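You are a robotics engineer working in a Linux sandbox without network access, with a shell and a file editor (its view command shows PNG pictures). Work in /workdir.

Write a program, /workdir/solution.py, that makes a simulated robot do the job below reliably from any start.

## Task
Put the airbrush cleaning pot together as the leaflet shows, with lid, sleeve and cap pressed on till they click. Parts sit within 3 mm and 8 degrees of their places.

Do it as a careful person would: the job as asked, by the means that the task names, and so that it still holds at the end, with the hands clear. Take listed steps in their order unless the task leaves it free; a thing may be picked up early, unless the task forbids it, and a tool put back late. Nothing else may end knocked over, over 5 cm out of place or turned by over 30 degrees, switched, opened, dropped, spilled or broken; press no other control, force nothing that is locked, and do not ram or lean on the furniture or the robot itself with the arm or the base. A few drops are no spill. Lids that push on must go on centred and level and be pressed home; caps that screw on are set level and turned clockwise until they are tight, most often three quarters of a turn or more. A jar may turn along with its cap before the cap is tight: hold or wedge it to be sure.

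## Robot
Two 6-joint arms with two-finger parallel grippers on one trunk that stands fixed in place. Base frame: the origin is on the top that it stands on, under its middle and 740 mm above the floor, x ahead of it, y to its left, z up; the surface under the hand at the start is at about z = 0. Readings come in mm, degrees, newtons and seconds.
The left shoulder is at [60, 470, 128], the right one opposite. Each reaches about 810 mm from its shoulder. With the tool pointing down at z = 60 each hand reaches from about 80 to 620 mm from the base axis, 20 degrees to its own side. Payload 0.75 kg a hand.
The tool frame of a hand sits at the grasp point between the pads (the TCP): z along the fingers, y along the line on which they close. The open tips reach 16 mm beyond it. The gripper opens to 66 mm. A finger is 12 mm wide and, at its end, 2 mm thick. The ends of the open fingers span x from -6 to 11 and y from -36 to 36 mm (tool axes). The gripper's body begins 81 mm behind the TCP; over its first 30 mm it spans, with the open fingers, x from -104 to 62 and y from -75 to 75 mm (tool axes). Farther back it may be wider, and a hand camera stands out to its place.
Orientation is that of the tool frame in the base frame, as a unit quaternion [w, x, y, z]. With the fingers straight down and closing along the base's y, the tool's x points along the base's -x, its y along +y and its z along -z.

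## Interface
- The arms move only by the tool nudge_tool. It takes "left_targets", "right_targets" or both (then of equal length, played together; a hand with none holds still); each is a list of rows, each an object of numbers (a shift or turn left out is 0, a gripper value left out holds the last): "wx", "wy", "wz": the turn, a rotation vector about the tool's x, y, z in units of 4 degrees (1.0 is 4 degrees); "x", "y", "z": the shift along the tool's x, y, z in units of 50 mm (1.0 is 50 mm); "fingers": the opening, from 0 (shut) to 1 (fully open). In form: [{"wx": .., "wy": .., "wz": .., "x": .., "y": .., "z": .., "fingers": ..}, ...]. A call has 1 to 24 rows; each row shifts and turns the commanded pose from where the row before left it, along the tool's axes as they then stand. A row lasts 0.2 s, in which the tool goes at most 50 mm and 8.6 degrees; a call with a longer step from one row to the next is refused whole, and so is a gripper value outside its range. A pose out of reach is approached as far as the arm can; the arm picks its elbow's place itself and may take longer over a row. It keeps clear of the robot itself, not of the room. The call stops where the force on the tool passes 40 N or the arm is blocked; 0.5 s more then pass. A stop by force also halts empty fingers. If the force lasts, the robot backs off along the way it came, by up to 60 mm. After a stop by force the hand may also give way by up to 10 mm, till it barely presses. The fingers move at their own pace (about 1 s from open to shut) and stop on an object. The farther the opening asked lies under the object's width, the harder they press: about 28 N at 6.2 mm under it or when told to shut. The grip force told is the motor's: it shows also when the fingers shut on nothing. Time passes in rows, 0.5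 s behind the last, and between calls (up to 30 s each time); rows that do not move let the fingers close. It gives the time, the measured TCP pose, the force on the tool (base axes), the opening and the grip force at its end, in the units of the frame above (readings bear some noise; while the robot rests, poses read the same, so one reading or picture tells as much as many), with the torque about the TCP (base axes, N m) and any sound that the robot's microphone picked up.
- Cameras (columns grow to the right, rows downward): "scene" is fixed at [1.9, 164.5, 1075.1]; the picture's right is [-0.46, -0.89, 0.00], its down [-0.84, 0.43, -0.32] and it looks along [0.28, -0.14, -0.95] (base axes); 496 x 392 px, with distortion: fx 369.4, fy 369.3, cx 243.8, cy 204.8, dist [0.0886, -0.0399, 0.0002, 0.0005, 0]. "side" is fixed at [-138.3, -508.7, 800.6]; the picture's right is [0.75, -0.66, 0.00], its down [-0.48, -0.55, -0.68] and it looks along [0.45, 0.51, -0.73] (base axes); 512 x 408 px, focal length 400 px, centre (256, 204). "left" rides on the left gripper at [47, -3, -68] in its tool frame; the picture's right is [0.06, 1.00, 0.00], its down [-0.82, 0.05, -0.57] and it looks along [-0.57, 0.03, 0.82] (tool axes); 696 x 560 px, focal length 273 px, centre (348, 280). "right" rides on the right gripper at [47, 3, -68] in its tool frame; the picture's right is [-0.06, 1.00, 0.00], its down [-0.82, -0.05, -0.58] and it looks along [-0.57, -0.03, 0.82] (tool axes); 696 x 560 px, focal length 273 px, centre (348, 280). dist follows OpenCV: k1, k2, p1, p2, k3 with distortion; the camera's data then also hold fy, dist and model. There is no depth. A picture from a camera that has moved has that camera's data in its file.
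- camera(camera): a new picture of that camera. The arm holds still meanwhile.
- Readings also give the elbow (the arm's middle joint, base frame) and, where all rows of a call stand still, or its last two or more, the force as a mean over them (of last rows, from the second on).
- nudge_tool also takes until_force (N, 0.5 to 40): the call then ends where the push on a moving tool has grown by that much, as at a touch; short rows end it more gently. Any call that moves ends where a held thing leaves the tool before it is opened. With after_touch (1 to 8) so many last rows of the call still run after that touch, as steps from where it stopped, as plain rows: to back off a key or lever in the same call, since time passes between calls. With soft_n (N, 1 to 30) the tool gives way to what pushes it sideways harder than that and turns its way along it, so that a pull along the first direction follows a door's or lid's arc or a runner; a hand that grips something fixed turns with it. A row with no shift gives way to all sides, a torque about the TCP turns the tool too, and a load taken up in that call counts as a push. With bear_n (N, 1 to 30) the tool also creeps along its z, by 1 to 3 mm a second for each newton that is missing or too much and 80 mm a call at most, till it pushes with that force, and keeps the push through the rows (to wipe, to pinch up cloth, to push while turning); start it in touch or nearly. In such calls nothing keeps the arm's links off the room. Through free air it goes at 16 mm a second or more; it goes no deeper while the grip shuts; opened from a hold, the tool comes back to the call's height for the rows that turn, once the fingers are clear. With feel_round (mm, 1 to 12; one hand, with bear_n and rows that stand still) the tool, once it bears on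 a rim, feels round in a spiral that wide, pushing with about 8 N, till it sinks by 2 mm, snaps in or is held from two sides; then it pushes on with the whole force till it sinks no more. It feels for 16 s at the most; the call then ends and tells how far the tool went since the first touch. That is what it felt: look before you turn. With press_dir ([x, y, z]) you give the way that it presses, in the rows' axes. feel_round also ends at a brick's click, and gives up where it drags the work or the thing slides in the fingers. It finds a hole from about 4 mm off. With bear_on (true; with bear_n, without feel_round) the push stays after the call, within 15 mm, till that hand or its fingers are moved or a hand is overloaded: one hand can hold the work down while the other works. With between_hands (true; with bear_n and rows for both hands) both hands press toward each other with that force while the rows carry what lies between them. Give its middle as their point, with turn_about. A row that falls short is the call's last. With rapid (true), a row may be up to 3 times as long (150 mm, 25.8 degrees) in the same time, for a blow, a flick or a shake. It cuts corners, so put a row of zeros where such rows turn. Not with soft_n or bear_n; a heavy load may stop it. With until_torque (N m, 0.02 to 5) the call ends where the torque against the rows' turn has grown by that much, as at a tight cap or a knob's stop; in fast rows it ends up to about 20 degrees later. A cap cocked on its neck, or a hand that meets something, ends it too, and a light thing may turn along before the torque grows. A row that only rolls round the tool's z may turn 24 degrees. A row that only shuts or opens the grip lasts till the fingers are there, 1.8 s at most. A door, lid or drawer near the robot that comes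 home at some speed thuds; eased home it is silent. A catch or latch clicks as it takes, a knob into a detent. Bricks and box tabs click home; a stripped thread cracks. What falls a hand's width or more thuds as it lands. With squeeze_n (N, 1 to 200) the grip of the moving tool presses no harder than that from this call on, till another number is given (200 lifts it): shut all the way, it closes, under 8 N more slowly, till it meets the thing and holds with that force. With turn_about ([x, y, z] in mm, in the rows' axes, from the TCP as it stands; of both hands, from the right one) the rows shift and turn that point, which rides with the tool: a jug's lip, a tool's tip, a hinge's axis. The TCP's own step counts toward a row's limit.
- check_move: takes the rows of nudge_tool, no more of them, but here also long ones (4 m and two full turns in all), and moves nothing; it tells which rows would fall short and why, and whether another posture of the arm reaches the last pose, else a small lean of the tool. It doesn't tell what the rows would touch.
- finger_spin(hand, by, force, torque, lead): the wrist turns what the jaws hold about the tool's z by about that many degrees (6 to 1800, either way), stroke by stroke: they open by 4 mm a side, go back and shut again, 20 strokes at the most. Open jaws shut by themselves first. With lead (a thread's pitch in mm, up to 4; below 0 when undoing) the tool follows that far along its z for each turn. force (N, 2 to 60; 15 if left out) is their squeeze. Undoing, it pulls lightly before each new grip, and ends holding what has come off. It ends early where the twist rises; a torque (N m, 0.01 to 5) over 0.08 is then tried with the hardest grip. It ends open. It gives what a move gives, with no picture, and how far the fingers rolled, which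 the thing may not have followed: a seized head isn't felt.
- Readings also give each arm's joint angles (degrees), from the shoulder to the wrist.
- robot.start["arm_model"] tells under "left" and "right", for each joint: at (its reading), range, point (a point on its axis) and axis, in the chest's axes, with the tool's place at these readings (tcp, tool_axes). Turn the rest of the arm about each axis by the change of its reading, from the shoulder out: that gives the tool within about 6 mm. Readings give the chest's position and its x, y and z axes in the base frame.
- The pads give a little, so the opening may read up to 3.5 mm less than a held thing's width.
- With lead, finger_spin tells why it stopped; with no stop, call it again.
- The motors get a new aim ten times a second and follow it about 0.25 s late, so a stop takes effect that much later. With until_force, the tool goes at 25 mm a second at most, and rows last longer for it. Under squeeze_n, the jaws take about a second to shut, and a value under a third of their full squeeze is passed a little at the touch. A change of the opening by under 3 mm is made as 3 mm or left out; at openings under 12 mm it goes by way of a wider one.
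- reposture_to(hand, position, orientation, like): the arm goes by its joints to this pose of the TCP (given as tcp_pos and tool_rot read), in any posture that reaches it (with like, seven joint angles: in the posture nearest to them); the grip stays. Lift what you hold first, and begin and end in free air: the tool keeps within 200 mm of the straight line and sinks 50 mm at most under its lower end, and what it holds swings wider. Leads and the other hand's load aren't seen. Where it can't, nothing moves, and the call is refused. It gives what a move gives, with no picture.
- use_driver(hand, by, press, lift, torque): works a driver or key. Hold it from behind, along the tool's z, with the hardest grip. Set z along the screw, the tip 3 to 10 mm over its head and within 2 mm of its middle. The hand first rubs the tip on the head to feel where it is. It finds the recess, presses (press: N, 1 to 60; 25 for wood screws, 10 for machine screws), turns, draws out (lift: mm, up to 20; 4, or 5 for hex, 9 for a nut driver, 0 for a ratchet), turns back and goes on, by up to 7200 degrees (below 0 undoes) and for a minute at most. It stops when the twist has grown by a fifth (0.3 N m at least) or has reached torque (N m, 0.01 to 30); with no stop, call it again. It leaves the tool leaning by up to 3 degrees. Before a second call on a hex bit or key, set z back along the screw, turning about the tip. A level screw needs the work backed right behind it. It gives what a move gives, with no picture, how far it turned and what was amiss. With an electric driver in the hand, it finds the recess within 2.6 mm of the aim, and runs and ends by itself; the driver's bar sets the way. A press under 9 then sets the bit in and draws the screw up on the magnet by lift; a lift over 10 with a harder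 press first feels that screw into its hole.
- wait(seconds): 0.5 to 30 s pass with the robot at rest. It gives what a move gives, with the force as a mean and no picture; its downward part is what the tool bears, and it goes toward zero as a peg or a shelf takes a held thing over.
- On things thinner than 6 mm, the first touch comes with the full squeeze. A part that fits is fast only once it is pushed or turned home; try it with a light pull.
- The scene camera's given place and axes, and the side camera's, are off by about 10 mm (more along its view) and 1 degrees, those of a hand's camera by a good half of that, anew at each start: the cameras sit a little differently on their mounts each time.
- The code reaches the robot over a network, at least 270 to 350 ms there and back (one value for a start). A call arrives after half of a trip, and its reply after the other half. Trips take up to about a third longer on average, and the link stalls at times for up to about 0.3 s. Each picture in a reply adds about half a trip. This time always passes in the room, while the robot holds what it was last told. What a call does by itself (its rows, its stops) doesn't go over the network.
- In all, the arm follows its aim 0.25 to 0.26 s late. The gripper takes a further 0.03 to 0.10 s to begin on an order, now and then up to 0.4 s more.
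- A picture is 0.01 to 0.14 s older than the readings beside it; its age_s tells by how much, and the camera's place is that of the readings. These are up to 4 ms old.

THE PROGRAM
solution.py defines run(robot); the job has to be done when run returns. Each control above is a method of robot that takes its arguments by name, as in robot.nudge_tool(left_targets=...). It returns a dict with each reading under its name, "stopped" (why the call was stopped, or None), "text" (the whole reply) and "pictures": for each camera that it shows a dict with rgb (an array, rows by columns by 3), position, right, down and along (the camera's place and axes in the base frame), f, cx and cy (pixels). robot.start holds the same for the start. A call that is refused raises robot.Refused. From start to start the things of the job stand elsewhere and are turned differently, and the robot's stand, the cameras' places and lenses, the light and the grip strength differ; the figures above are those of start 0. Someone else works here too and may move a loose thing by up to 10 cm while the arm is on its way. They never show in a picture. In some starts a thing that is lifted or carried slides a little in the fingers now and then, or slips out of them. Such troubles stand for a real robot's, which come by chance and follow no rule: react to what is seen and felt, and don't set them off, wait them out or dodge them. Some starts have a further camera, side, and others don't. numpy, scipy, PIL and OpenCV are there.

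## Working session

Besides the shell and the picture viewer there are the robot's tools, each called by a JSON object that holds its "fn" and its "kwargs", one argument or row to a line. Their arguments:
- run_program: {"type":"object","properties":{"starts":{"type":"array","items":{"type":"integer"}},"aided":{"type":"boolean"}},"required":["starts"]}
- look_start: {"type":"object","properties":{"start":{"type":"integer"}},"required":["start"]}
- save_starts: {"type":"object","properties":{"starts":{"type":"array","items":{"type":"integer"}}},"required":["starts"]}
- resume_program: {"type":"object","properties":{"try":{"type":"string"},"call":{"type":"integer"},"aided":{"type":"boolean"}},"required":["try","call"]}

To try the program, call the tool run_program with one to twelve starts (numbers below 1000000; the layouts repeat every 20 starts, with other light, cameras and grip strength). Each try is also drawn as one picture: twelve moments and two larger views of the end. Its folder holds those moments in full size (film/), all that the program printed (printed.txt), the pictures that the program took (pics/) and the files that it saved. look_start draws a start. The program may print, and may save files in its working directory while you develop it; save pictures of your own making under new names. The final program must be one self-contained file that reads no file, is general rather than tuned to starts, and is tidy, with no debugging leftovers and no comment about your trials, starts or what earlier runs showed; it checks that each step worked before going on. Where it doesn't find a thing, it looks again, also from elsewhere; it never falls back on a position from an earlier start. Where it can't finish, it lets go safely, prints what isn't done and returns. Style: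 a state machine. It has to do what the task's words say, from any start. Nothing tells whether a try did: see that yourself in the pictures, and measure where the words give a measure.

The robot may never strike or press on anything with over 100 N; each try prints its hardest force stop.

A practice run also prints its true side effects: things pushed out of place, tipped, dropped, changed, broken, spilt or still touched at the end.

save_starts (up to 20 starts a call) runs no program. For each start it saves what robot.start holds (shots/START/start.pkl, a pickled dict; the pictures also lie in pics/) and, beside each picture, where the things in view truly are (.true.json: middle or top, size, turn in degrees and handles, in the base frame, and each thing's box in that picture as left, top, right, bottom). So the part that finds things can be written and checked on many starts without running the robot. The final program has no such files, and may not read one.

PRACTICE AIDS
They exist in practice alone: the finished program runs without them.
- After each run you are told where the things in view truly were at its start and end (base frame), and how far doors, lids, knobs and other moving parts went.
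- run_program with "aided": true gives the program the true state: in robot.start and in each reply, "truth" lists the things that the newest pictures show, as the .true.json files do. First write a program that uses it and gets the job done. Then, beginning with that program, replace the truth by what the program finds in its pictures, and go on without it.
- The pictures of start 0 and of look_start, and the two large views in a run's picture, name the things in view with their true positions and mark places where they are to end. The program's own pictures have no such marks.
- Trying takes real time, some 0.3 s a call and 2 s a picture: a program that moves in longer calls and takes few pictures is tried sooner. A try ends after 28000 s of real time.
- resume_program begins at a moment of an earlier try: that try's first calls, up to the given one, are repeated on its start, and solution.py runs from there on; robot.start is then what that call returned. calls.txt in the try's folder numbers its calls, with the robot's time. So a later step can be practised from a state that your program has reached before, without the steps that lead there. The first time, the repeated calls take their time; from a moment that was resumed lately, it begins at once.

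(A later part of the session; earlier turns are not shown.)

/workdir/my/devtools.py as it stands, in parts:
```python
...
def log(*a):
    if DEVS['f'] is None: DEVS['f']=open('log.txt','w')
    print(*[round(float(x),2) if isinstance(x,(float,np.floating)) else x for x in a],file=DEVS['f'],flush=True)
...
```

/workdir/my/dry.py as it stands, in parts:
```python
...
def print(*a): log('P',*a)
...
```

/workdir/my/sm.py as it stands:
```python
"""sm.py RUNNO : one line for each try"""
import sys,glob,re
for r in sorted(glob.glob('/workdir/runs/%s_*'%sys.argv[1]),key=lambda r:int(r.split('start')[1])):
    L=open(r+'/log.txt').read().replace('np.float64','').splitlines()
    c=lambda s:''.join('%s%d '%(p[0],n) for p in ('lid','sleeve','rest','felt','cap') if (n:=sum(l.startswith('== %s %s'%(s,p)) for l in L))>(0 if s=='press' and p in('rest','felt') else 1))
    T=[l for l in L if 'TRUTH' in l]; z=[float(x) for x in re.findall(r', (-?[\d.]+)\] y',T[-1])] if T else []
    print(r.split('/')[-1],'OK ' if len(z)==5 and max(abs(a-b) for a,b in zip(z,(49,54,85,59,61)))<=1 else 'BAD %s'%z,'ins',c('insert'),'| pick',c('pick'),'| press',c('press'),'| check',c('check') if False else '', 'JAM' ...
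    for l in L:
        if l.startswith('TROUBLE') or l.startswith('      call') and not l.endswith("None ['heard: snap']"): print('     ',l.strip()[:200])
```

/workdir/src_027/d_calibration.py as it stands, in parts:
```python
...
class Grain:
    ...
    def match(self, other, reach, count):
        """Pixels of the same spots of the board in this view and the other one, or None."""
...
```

```bash
cd /workdir; python my/sm.py 030; sed 's/np.float64//g' runs/030_start31/log.txt | grep -v "search" | cut -c1-190 | sed -n '1,110p'
```

```text
030_start20 OK  ins  | pick  | press  | check  
030_start21 OK  ins s2 c3  | pick  | press  | check  
030_start22 OK  ins r2 c2  | pick l2  | press  | check  
      call 50 {} stopped in row 7 (left hand): the held thing left the tool; the commanded pose is now the measured one ['heard: thud']
      TROUBLE Trouble('the left arm was stopped: stopped in row 7 (left hand): the held thing left the tool; the commanded pose is now the measured one')
030_start23 OK  ins l2  | pick  | press  | check  
030_start24 OK  ins r2  | pick s2  | press  | check  
030_start25 OK  ins  | pick  | press s2  | check  
030_start26 OK  ins l2 r2  | pick  | press  | check  
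030_start27 OK  ins c4  | pick  | press  | check  
030_start28 OK  ins l2  | pick  | press  | check  
030_start29 OK  ins  | pick  | press  | check  
030_start30 OK  ins  | pick  | press  | check  
030_start31 OK  ins s22 c2  | pick s2  | press l3  | check  
      call 162 {} stopped in row 4 (left hand): the force on the tool passed its limit at 40 N (the readings are from after the stop); the commanded pose is now the measured one []
      TROUBLE Trouble('the left arm was stopped: stopped in row 4 (left hand): the force on the tool passed its limit at 40 N (the readings are from after the stop); the commanded pose is now the measured o
      call 452 {} stopped in row 1 (right hand): the force on the tool passed its limit at 41 N (the readings are from after the stop); the commanded pose is now the measured one []
      TROUBLE Trouble('the right arm was stopped: stopped in row 1 (right hand): the force on the tool passed its limit at 41 N (the readings are from after the stop); the commanded pose is now the measured
      TROUBLE Trouble('the pot is not where it was')
      TROUBLE Trouble('the sleeve does not go into its place')
== survey None call 0 t 0
== find None call 37 t 74.5
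== approach lid call 37 t 74.5
   0 spot jar 0.99 0.51 0.54 0.31
plan lid left 1.52 False lean  0 bend104 q4   -1 q5  57 q6   17 | lean  0 bend 57 q4   -1 q5  85 q6  -13 |
   1 spot lid 0.03 0.12 1.82 2.31
plan lid left 1.93 False lean  0 bend110 q4   -1 q5  56 q6   51 | lean  0 bend 59 q4   -1 q5  84 q6 -123 |
   2 spot lid 0.66 0.96 0.05 2.19
== pick lid call 45 t 104.4
grip [-0.32 -0.27  0.61] 30.4 25.0 [ 1.5 -0.2  7.7]
   3 held lid [(0.68), (0.68), (0.5), (0.68)] [ 0.93 -0.81  0.15  0.02  0.05  1.24] 30.4 25.6
== carry lid call 52 t 114.5
   4 held lid [(0.66), (0.68), (0.68), (0.66)] [ 0.58 -0.45 -2.47  1.04  1.12 -1.23] 30.4 25.5
== aim lid call 56 t 131.2
watch lean 50 bend105 q4   57 q5  50 q6  -88 | 185.65
== insert lid call 60 t 141.9
   5 held lid [(0.67), (0.67), (0.67), (0.66)] [ 0.6  -0.45 -2.47  1.03  1.15 -2.44] 30.4 25.0
   6 side lid 0.84 [ 0.97  0.76  0.31 -0.03 -0.04 -0.11]
   7 jar jar 0.94 [-0.52  1.16  0.05 -0.01 -0.1   0.  ]
peck (0, 0) 13 [ 0.41 -0.04 10.76] [ 0.41  0.07 10.06] [ 0.64 -0.2   9.98] end [ 0.65 -0.4   7.18  0.19 -0.42 -0.04] [  5.5 -18.4   8.3]
     push 6 [-0.7  1.4  2.3] [-0.    0.03  0.01 -0.   -0.04 -0.  ] 0
     push 10 [ 1.5 -6.4  9.4] [-0.02  0.05  0.04 -0.   -0.09 -0.02] 0
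     push 14 [ 0.8 -3.7  8.4] [-0.05  0.    0.31  0.01 -0.42  0.07] 0
pushed [ 1.3  -0.57  4.69  0.24 -0.52 -0.05] [  4.8 -12.5   3.1]
lowered [ 1.65 -0.56  4.62  0.25 -0.78 -0.05] [  5.4 -12.4  13. ]
     push 6 [ 1.6 -1.1  4.5] [-0.01 -0.08  0.14  0.01 -0.17 -0.  ] 0
     push 10 [ 3.4 -7.4 11.6] [-0.02 -0.09  0.15  0.01 -0.17 -0.01] 0
     push 14 [ 0.6  0.  12.1] [-0.02 -0.09  0.15  0.01 -0.17 -0.01] 0
     push 18 [ 2.4 -5.6 18.4] [-0.02 -0.09  0.15  0.01 -0.17 -0.01] 0
pushed [ 1.47 -0.87  4.63  0.25 -0.78 -0.05] [-1.6  6.  -4. ]
== release lid call 91 t 179.1
== check lid call 97 t 191.7
   8 sits lid [(0.63), (0.63), (0.48)] [ 0.34 -0.34  4.85  5.72  2.29 -1.54]
   TRUTH lid [-2.0, 0.0, 54.0] y65.0 t7; jar [211.   4.  57.]
== press lid call 100 t 196.9
press left lean  0 bend 59 q4   -1 q5  84 q6  -65 |
   9 lid lid [(0.7), (0.72), (0.74)] [ 0.08 -0.25  0.66 -0.21  0.2  -7.44]
touch [-0.67 -0.11  1.16] [-0.4 -2.7  7.7]
     push 12 [ 2.  -5.4 10.6] [ 0.   -0.02  0.05  0.   -0.03  0.  ] 0
     push 18 [  3.2 -11.3  20. ] [-0.   -0.05  0.09 -0.   -0.05 -0.  ] 0
     push 24 [  4.3 -13.9  27.3] [-0.03 -0.18  0.31  0.06 -0.28  0.09] 0
     push 30 [ 0.9 -5.1 27.7] [-0.04 -0.12  0.21  0.11 -0.14  0.07] 0
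     push 36 [ 0.3 -5.1 33.4] [-0.04 -0.14  0.25  0.11 -0.15  0.07] 0
pressed [-0.84  0.49  1.17] [-0.3 -2.  -0.5]
== check lid call 133 t 245.4
   10 sits lid [(0.74), (0.72), (0.56)] [ 1.37 -0.81 -0.06  0.02 -0.12  3.64]
   TRUTH lid [-2.0, 0.0, 54.0] y65.0 t7; jar [211.   4.  57.]
== press lid call 136 t 250.5
press left lean  0 bend 58 q4   -1 q5  84 q6  -22 |
   11 lid lid [(0.75), (0.76), (0.73)] [-0.08 -0.31  0.04  0.03  0.15 -4.68]
touch [ 0.44 -0.51  0.52] [  6.  -14.9  14.1]
     push 12 [ 2.1 -5.4 14.8] [ 0.   -0.02  0.05 -0.   -0.03  0.  ] 0
     push 18 [  4.2 -12.2  21.9] [ 0.   -0.06  0.14 -0.   -0.08  0.  ] 0
     push 24 [  5.  -16.   29.5] [-0.02 -0.04  0.11  0.08  0.02 -0.03] 0
      call 162 {} stopped in row 4 (left hand): the force on the tool passed its limit at 40 N (the readings are from after the stop); the commanded pose is now the measured one []
TROUBLE Trouble('the left arm was stopped: stopped in row 4 (left hand): the force on the tool passed its limit at 40 N (the readings are from after the stop); the commanded pose is now the 
== recover lid call 162 t 288.8
== find lid call 165 t 294.0
== check lid call 165 t 294.0
   12 sits lid [(0.75), (0.75), (0.4)] [ 1.51 -0.05 -3.78 -5.47 -3.5  -0.91]
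   TRUTH lid [0.0, 0.0, 50.0] y64.0 t0; jar [211.   4.  57.]
== press lid call 168 t 298.4
press left lean  0 bend 58 q4   -1 q5  84 q6    4 |
   13 lid lid [(0.75), (0.74), (0.75)] [-0.07 -0.3  -0.15  0.01 -0.04  0.53]
touch [ 0.55 -0.87  0.43] [ 4.1 -9.9 21.7]
     push 12 [-1.3  3.4 10. ] [ 0.03 -0.04  0.05 -0.06  0.09  0.2 ] 0
     push 18 [ 4.1 -9.  20.1] [ 0.01 -0.1   0.22  0.   -0.12  0.26] 0
      call 195 {} None ['heard: snap']
     push 24 [-0.3 -1.9 22.1] [-0.08 -0.09  0.38  0.16 -0.32  0.15] 1
pressed [ 0.18 -0.43 -0.67] [ 0.5 -0.7  0.6]
== check lid call 197 t 340.6
   14 sits lid [(0.77), (0.76), (0.77)] [ 2.52 -0.09 -1.37 -0.12 -0.16 -0.96]
   TRUTH lid [0.0, 0.0, 49.0] y64.0 t0; jar [211.   3.  57.]
== tick_off lid call 200 t 345.1
== find lid call 200 t 345.1
== approach sleeve call 200 t 345.1
plan sleeve right 5.05 False lean 42 bend 93 q4  -22 q5  85 q6  -27 | lean 48 bend102 q4  -59 q5  44 q6   96 |
   15 spot sleeve 1.0 1.0 0.34 0.09
== pick sleeve call 204 t 356.4
grip [-0.11  0.49 -0.9 ] 14.5 15.1 [-2.3 -3.8  5. ]
   16 held sleeve [(0.91)] [ 0.25  0.19  0.62  0.81  0.01 -0.59] 13.9 13.4
== carry sleeve call 210 t 365.5
   17 held sleeve [(0.94)] [-0.1   0.11  0.54  0.36  0.25 -0.31] 13.2 14.8
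   18 lid lid [(0.72), (0.69), (0.71)] [ 0.43 -0.1   0.34  0.16  0.01  3.19]
== aim sleeve call 213 t 377.2
watch lean 40 bend 68 q4  -42 q5  78 q6   87 | 155.14
== insert sleeve call 217 t 388.3
   19 lid lid [(0.66), (0.69), (0.69)] [ -0.2   -0.11   0.06  -0.03   0.   -18.  ]
   20 side lid 0.65 [ 0.21 -0.18  0.14 -0.06  0.15 -0.01]
   21 held sleeve [(0.97)] [-0.2   0.12  0.55  0.56  0.3  -0.55] 13.2 14.9
   22 held sleeve [(0.97)] [-0.2   0.12  0.55  0.56  0.3  -0.55] 13.2 14.9
peck (0, 0) 14 [ 9.38 -3.79 23.87] [ 7.32 -4.16 23.21] end [ 1.45  1.98 23.16  0.28 -0.76  0.38] [ 3.5  4.  12.6]
== insert sleeve call 235 t 409.2
   23 lid lid [(0.71), (0.71), (0.72)] [ 0.47 -3.    0.02  0.03  0.12  1.22]
   24 side lid 0.63 [-0.05 -0.03 -0.04 -0.08  0.09 -0.05]
   25 held sleeve [(0.96)] [ 0.14  0.06  0.52  0.38 -0.08 -0.56] 13.2 15.6
   26 held sleeve [(0.96)] [ 0.14  0.06  0.52  0.38 -0.08 -0.56] 13.2 15.6
peck (-0.5, 0) 13 [ 2.74  2.92 23.14] [ 2.49  2.83 23.09] end [-0.17  0.58 23.38  0.29 -0.66  0.16] [ 0.9  2.9 14.5]
== insert sleeve call 252 t 429.3
   27 lid lid [(0.75), (0.74), (0.74)] [ 1.04 -0.08  0.18 -0.05 -0.04 -1.92]
   28 side lid 0.66 [ 0.28 -0.33 -0.02  0.01  0.1  -0.01]
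   29 held sleeve [(0.96)] [ 0.28  0.05  0.61  0.33 -0.86 -0.66] 13.2 14.5
   30 held sleeve [(0.96)] [ 0.28  0.05  0.61  0.33 -0.86 -0.66] 13.2 14.5
peck (-0.5, 0.5) 14 [ 1.69  2.02 23.13] [ 1.68  2.26 23.14] end [ 0.12  1.2  22.62  0.71 -0.54 -0.12] [ 1.  -1.3 14.7]
== insert sleeve call 270 t 450.0
   31 lid lid [(0.75), (0.75), (0.72)] [ 0.9  -0.27 -0.06 -0.04 -0.13  1.16]
   32 side lid 0.68 [ 0.16 -0.1   0.42  0.    0.17  0.1 ]
   33 held sleeve [(0.98)] [ 0.13 -0.04  0.84  0.05 -0.36 -0.59] 13.2 15.2
   34 held sleeve [(0.98)] [ 0.13 -0.04  0.84  0.05 -0.36 -0.59] 13.2 15.2
peck (-0.5, 0) 14 [ 0.08  2.77 23.  ] [ 0.24  2.9  23.33] end [-1.36  0.08 22.82  0.57 -0.35  0.1 ] [-2.3 -3.1 16.8]
```

```bash
cd /workdir; grep -n "search" runs/030_start31/log.txt | sed -n '1,30p' | cut -c1-150; cat my/big.py; python my/big.py 030_start31 1 2 3 8 10 19
```

```text
2:     search jar [214.17  -1.54  12.  ] [211.61   1.77  12.22] 0 1 0.73 0.73
3:     search lid [259.17 178.46  12.  ] [257.16 178.42  12.19] -105 1 0.94 0.95
4:     search lid [259.17 178.46  12.  ] [257.16 178.42  12.19] -105 1 0.94 0.95
5:     search lid [259.17 178.46  12.  ] [257.15 178.45  12.19] 75 1 0.74 0.88
6:     search sleeve [ 264.17 -234.04   12.  ] [ 262.72 -231.75   38.95] 180 -1 0.57 1.0
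7:     search sleeve [ 264.17 -234.04   12.  ] [ 266.36 -249.7    21.2 ] 101 0 0.98 1.0
8:     search sleeve [ 264.17 -234.04   12.  ] [ 262.87 -231.68   11.91] 0 1 0.55 1.0
9:     search rest [236.67 295.96  12.  ] [257.03 301.27  17.8 ] -165 0 0.96 0.8
10:     search rest [236.67 295.96  12.  ] [257.03 301.25  17.8 ] -165 0 0.96 0.8
11:     search rest [236.67 295.96  12.  ] [258.19 292.71  17.87] -173 0 0.61 0.55
12:     search felt [376.67 -74.04  12.  ] [369.13 -71.77  11.99] 0 1 0.88 0.71
13:     search felt [376.67 -74.04  12.  ] [358.25 -77.36  24.29] 27 0 0.61 0.63
14:     search felt [376.67 -74.04  12.  ] [376.08 -68.3   24.28] -153 0 0.61 0.63
15:     search cap [ 204.17 -156.54   12.  ] [ 204.41 -149.65   11.82] 0 1 0.98 0.68
21:     search lid [184.66 178.42  12.  ] [179.13 168.57  11.77] 90 1 0.8 0.94
22:     search lid [184.66 178.42  12.  ] [179.12 168.54  11.76] 98 1 0.81 0.97
23:     search lid [184.66 178.42  12.  ] [179.13 168.55  11.78] 113 1 0.78 0.98
191:     search lid [216.09   1.48  92.  ] [216.31  -0.58  91.92] 60 1 0.95 0.99
192:     search lid [216.09   1.48  92.  ] [216.33  -0.6   91.92] 61 1 0.81 0.99
193:     search lid [216.09   1.48  92.  ] [216.31  -0.58  91.92] 60 1 0.96 0.99
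"""big.py RUN n n n : large overlays"""
exec(open('my/lv.py').read())
ims=[]
for n in sys.argv[2:]:
    d=devload('runs/%s/v%03d.pkl'%(sys.argv[1],int(n))); ims.append(overlay(d['views'][0],d['part'],d['place'],d['others'],600,d['held']))
save('g1',tile(ims,min(3,len(ims))))
```

View /workdir/pics/g1.png

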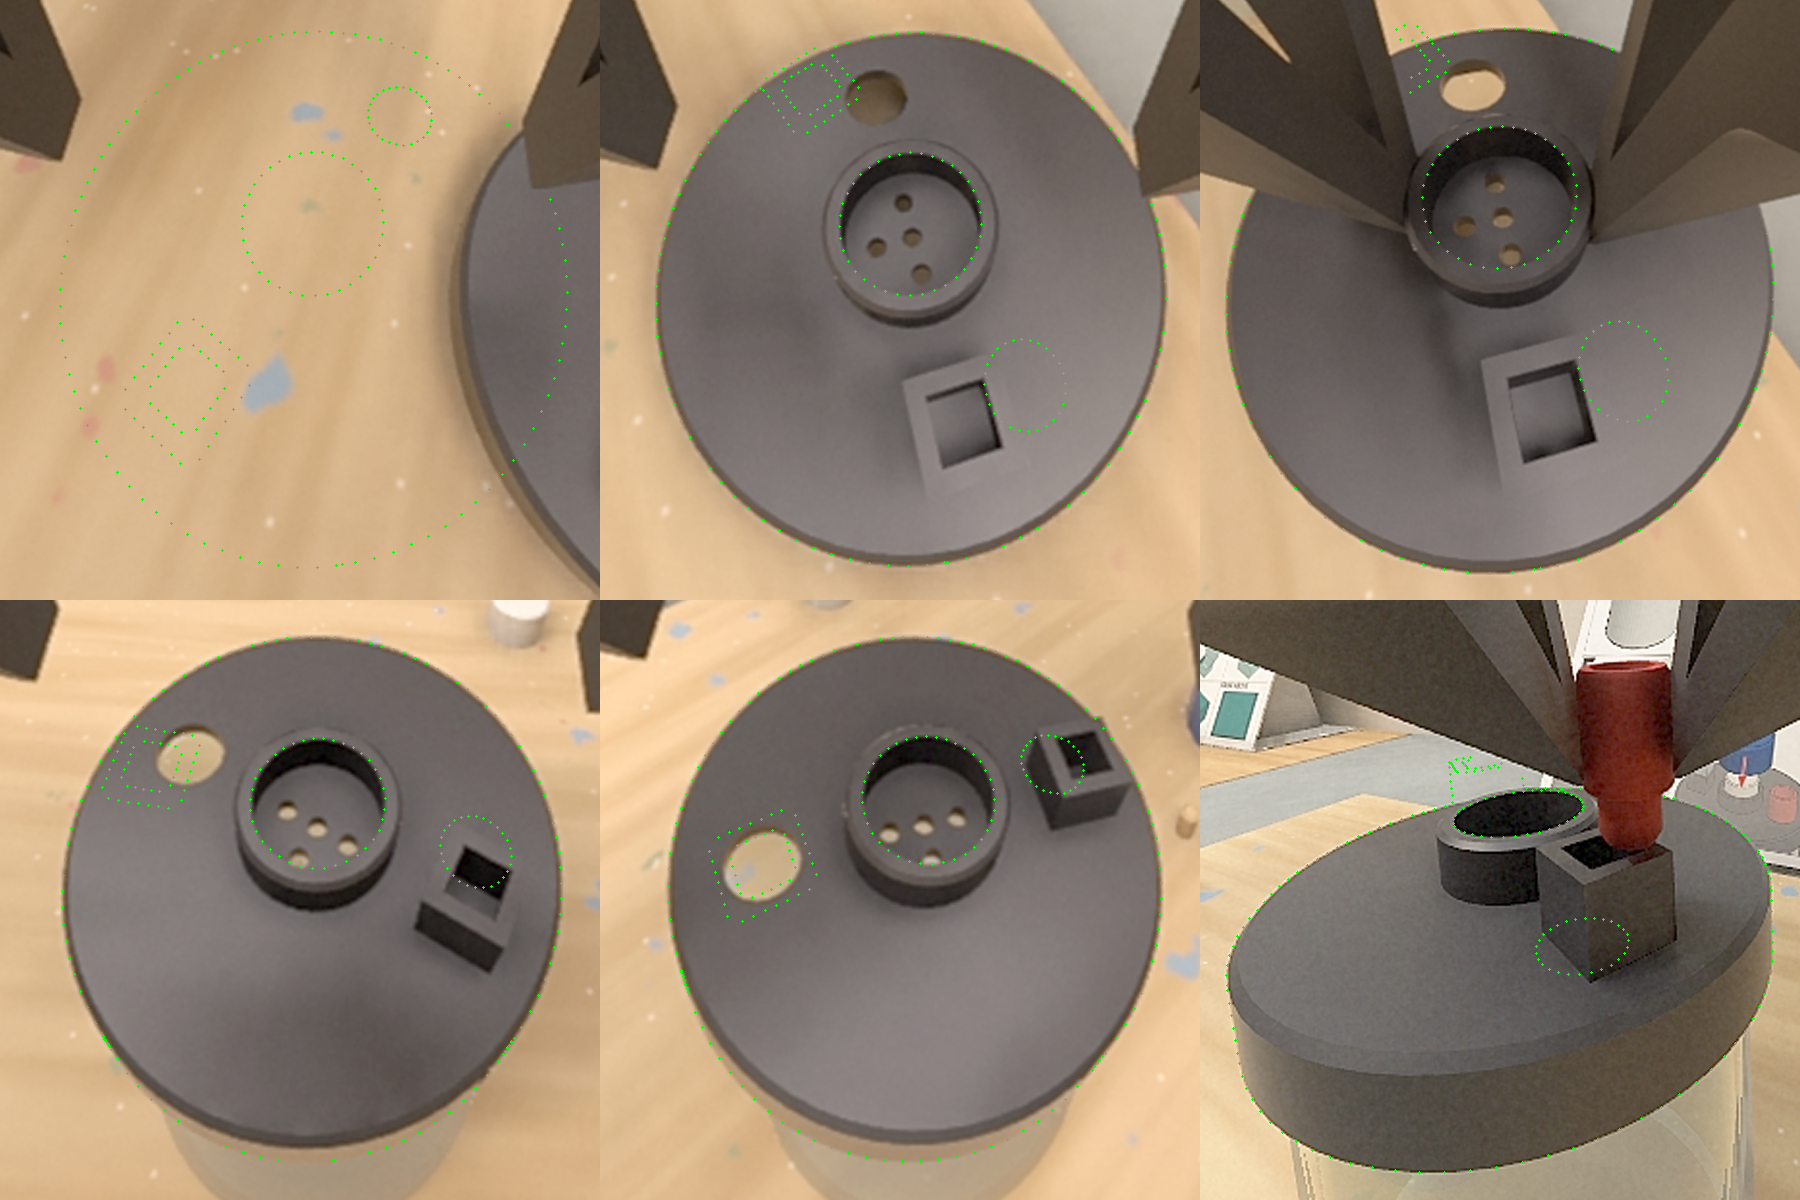

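```bash
cd /workdir; cat > my/sn.py <<'E'
import sys,glob,re,numpy as np
out={}
for r in sorted(f for g in sys.argv[1:] for f in glob.glob('/workdir/runs/%s_*'%g)):
    L=open(r+'/log.txt').read().splitlines(); st=None; first=None
    for i,l in enumerate(L):
        if l.startswith('=='): st=l.split()[1:3]
        if l.startswith('touch'): first=l
        if l.startswith('pressed'):
            m=re.match(r'\s*push (\d+) \[([^\]]*)\]',L[i-1]); F=np.array(m.group(2).split(),float)
            ok=any('snap' in x for x in L[i-3:i])
            out.setdefault(st[1],[]).append('%s%s:%s/%.0f'%('' if ok else '!!',r.split('start')[1],m.group(1),np.linalg.norm(F)))
        if 'snap' in l and st[0]!='press': out.setdefault('other',[]).append((r[-10:],st))
for k,v in out.items(): print(k,*v)
E
python my/sn.py 026 027 029 030; sed 's/np.float64//g' runs/030_start25/log.txt | sed -n '/== release sleeve/,/== tick_off sleeve/p' | cut -c1-200
```

```text
lid 0:18/25 1:30/20 2:24/33 3:18/23 1:30/33 10:24/29 12:18/23 13:24/17 14:18/17 4:24/19 5:18/18 6:24/30 7:24/30 8:24/15 9:24/30 11:18/21 15:24/20 16:18/25 17:24/25 18:24/25 19:30/23 4:18/27 20:24/21 21:18/23 22:24/23 23:24/18 24:30/31 25:12/20 26:18/14 27:24/21 28:24/25 29:24/22 30:18/24 !!31:36/34 31:24/22
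sleeve 0:24/24 1:12/25 2:18/18 3:24/28 1:18/12 10:18/18 12:30/32 13:12/14 14:12/8 5:18/16 6:12/16 7:18/18 8:24/22 9:12/12 11:24/21 15:18/20 16:24/23 17:24/33 18:18/16 19:24/24 4:12/21 20:18/15 21:24/19 22:12/10 23:18/24 24:18/20 25:30/27 !!25:12/14 26:12/25 27:18/20 28:18/23 29:18/23 30:12/14 31:24/27
cap 0:12/18 2:24/18 3:18/14 !!1:36/17 1:30/29 10:18/17 12:18/16 14:24/31 5:24/28 6:18/9 7:18/24 8:24/18 9:30/19 11:18/20 15:18/22 16:18/16 17:18/20 18:18/13 19:18/14 4:12/22 20:18/27 21:18/10 22:24/27 23:30/19 24:12/21 26:18/23 27:24/22 28:24/23 29:18/14 30:24/24 31:24/26
other ('27_start13', ['insert', 'cap']) ('30_start25', ['insert', 'cap'])
rest !!9:7/8
== release sleeve call 181 t 282.2
== check sleeve call 187 t 296.4
   19 lid lid [(0.85)] [-0.29 -0.3  -0.05  0.05 -0.1  -3.04]
   20 sits sleeve [(1.0), (1.0), (0.98)] [-0.13 -1.28  2.4  -0.08  0.11  0.  ]
   TRUTH lid [0.0, 0.0, 49.0] y-91.0 t0; sleeve [0.0, -32.0, 55.0] y-101.0 t0; jar [ 356. -187.   57.]
== press sleeve call 190 t 300.2
press right lean  0 bend 87 q4    0 q5  74 q6  -21 |
   21 lid lid [(0.96)] [ 0.   -0.14  0.07  0.02 -0.03  2.64]
touch [1.23 0.49 1.07] [ 6.7  5.6 16.1]
     push 12 [-2.8 -0.9  9.6] [ 0.06 -0.04  0.05 -0.12  0.01  0.09] 1
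     push 18 [-3.  -2.1 13.1] [-0.03 -0.06  0.1   0.02  0.07 -0.03] 1
     push 24 [ 1.1  2.3 21.9] [ 0.01 -0.01  0.07 -0.08  0.19  0.03] 1
      call 219 {} None ['heard: snap']
     push 30 [ 1.4  2.6 27.1] [-0.14  0.11  0.1   0.18  0.11 -0.19] 2
pressed [ 0.91 -0.22  0.21] [-5.8 -4.  -3.3]
== check sleeve call 221 t 341.3
   22 lid lid [(0.91)] [ 0.09  0.26 -0.14 -0.    0.   -4.42]
   23 sits sleeve [(0.98), (0.98), (0.96)] [ 0.02 -1.61  2.1  -0.08 -0.39  0.  ]
   TRUTH lid [0.0, 0.0, 49.0] y-91.0 t0; sleeve [-1.0, -32.0, 54.0] y-101.0 t0; jar [ 356. -187.   57.]
== press sleeve call 224 t 345.3
press right lean  0 bend 87 q4    0 q5  74 q6  -21 |
   24 lid lid [(0.96)] [ 0.09 -0.21  0.14 -0.01  0.01  4.38]
touch [-0.45 -0.06  0.13] [-2.5 -1.5  3.3]
     push 12 [ 4.5  3.6 12.9] [-0.08  0.06 -0.04  0.14  0.07 -0.12] 2
pressed [-0.4  -0.14  0.14] [-1.   1.2 -0.1]
== check sleeve call 246 t 375.3
   25 lid lid [(0.98)] [ 0.03  0.15 -0.1   0.05 -0.03 -0.01]
   26 sits sleeve [(1.0), (1.0), (1.0)] [-0.23 -0.07  0.32 -0.56  0.61 -0.  ]
   TRUTH lid [0.0, 0.0, 49.0] y-91.0 t0; sleeve [-1.0, -32.0, 54.0] y-101.0 t0; jar [ 356. -187.   57.]
== tick_off sleeve call 249 t 379.5
```

```bash
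cd /workdir && ls && wc -l src/*.py
```

```text
my
pics
runs
shots
solution.py
src
src_024
src_027
start0
  100 src/a_geometry.py
   88 src/b_chain.py
  235 src/c_camera.py
  149 src/d_calibration.py
  171 src/e_arm.py
  162 src/f_parts.py
  179 src/g_finding.py
  305 src/h_planning.py
  527 src/i_job.py
 1916 total
```

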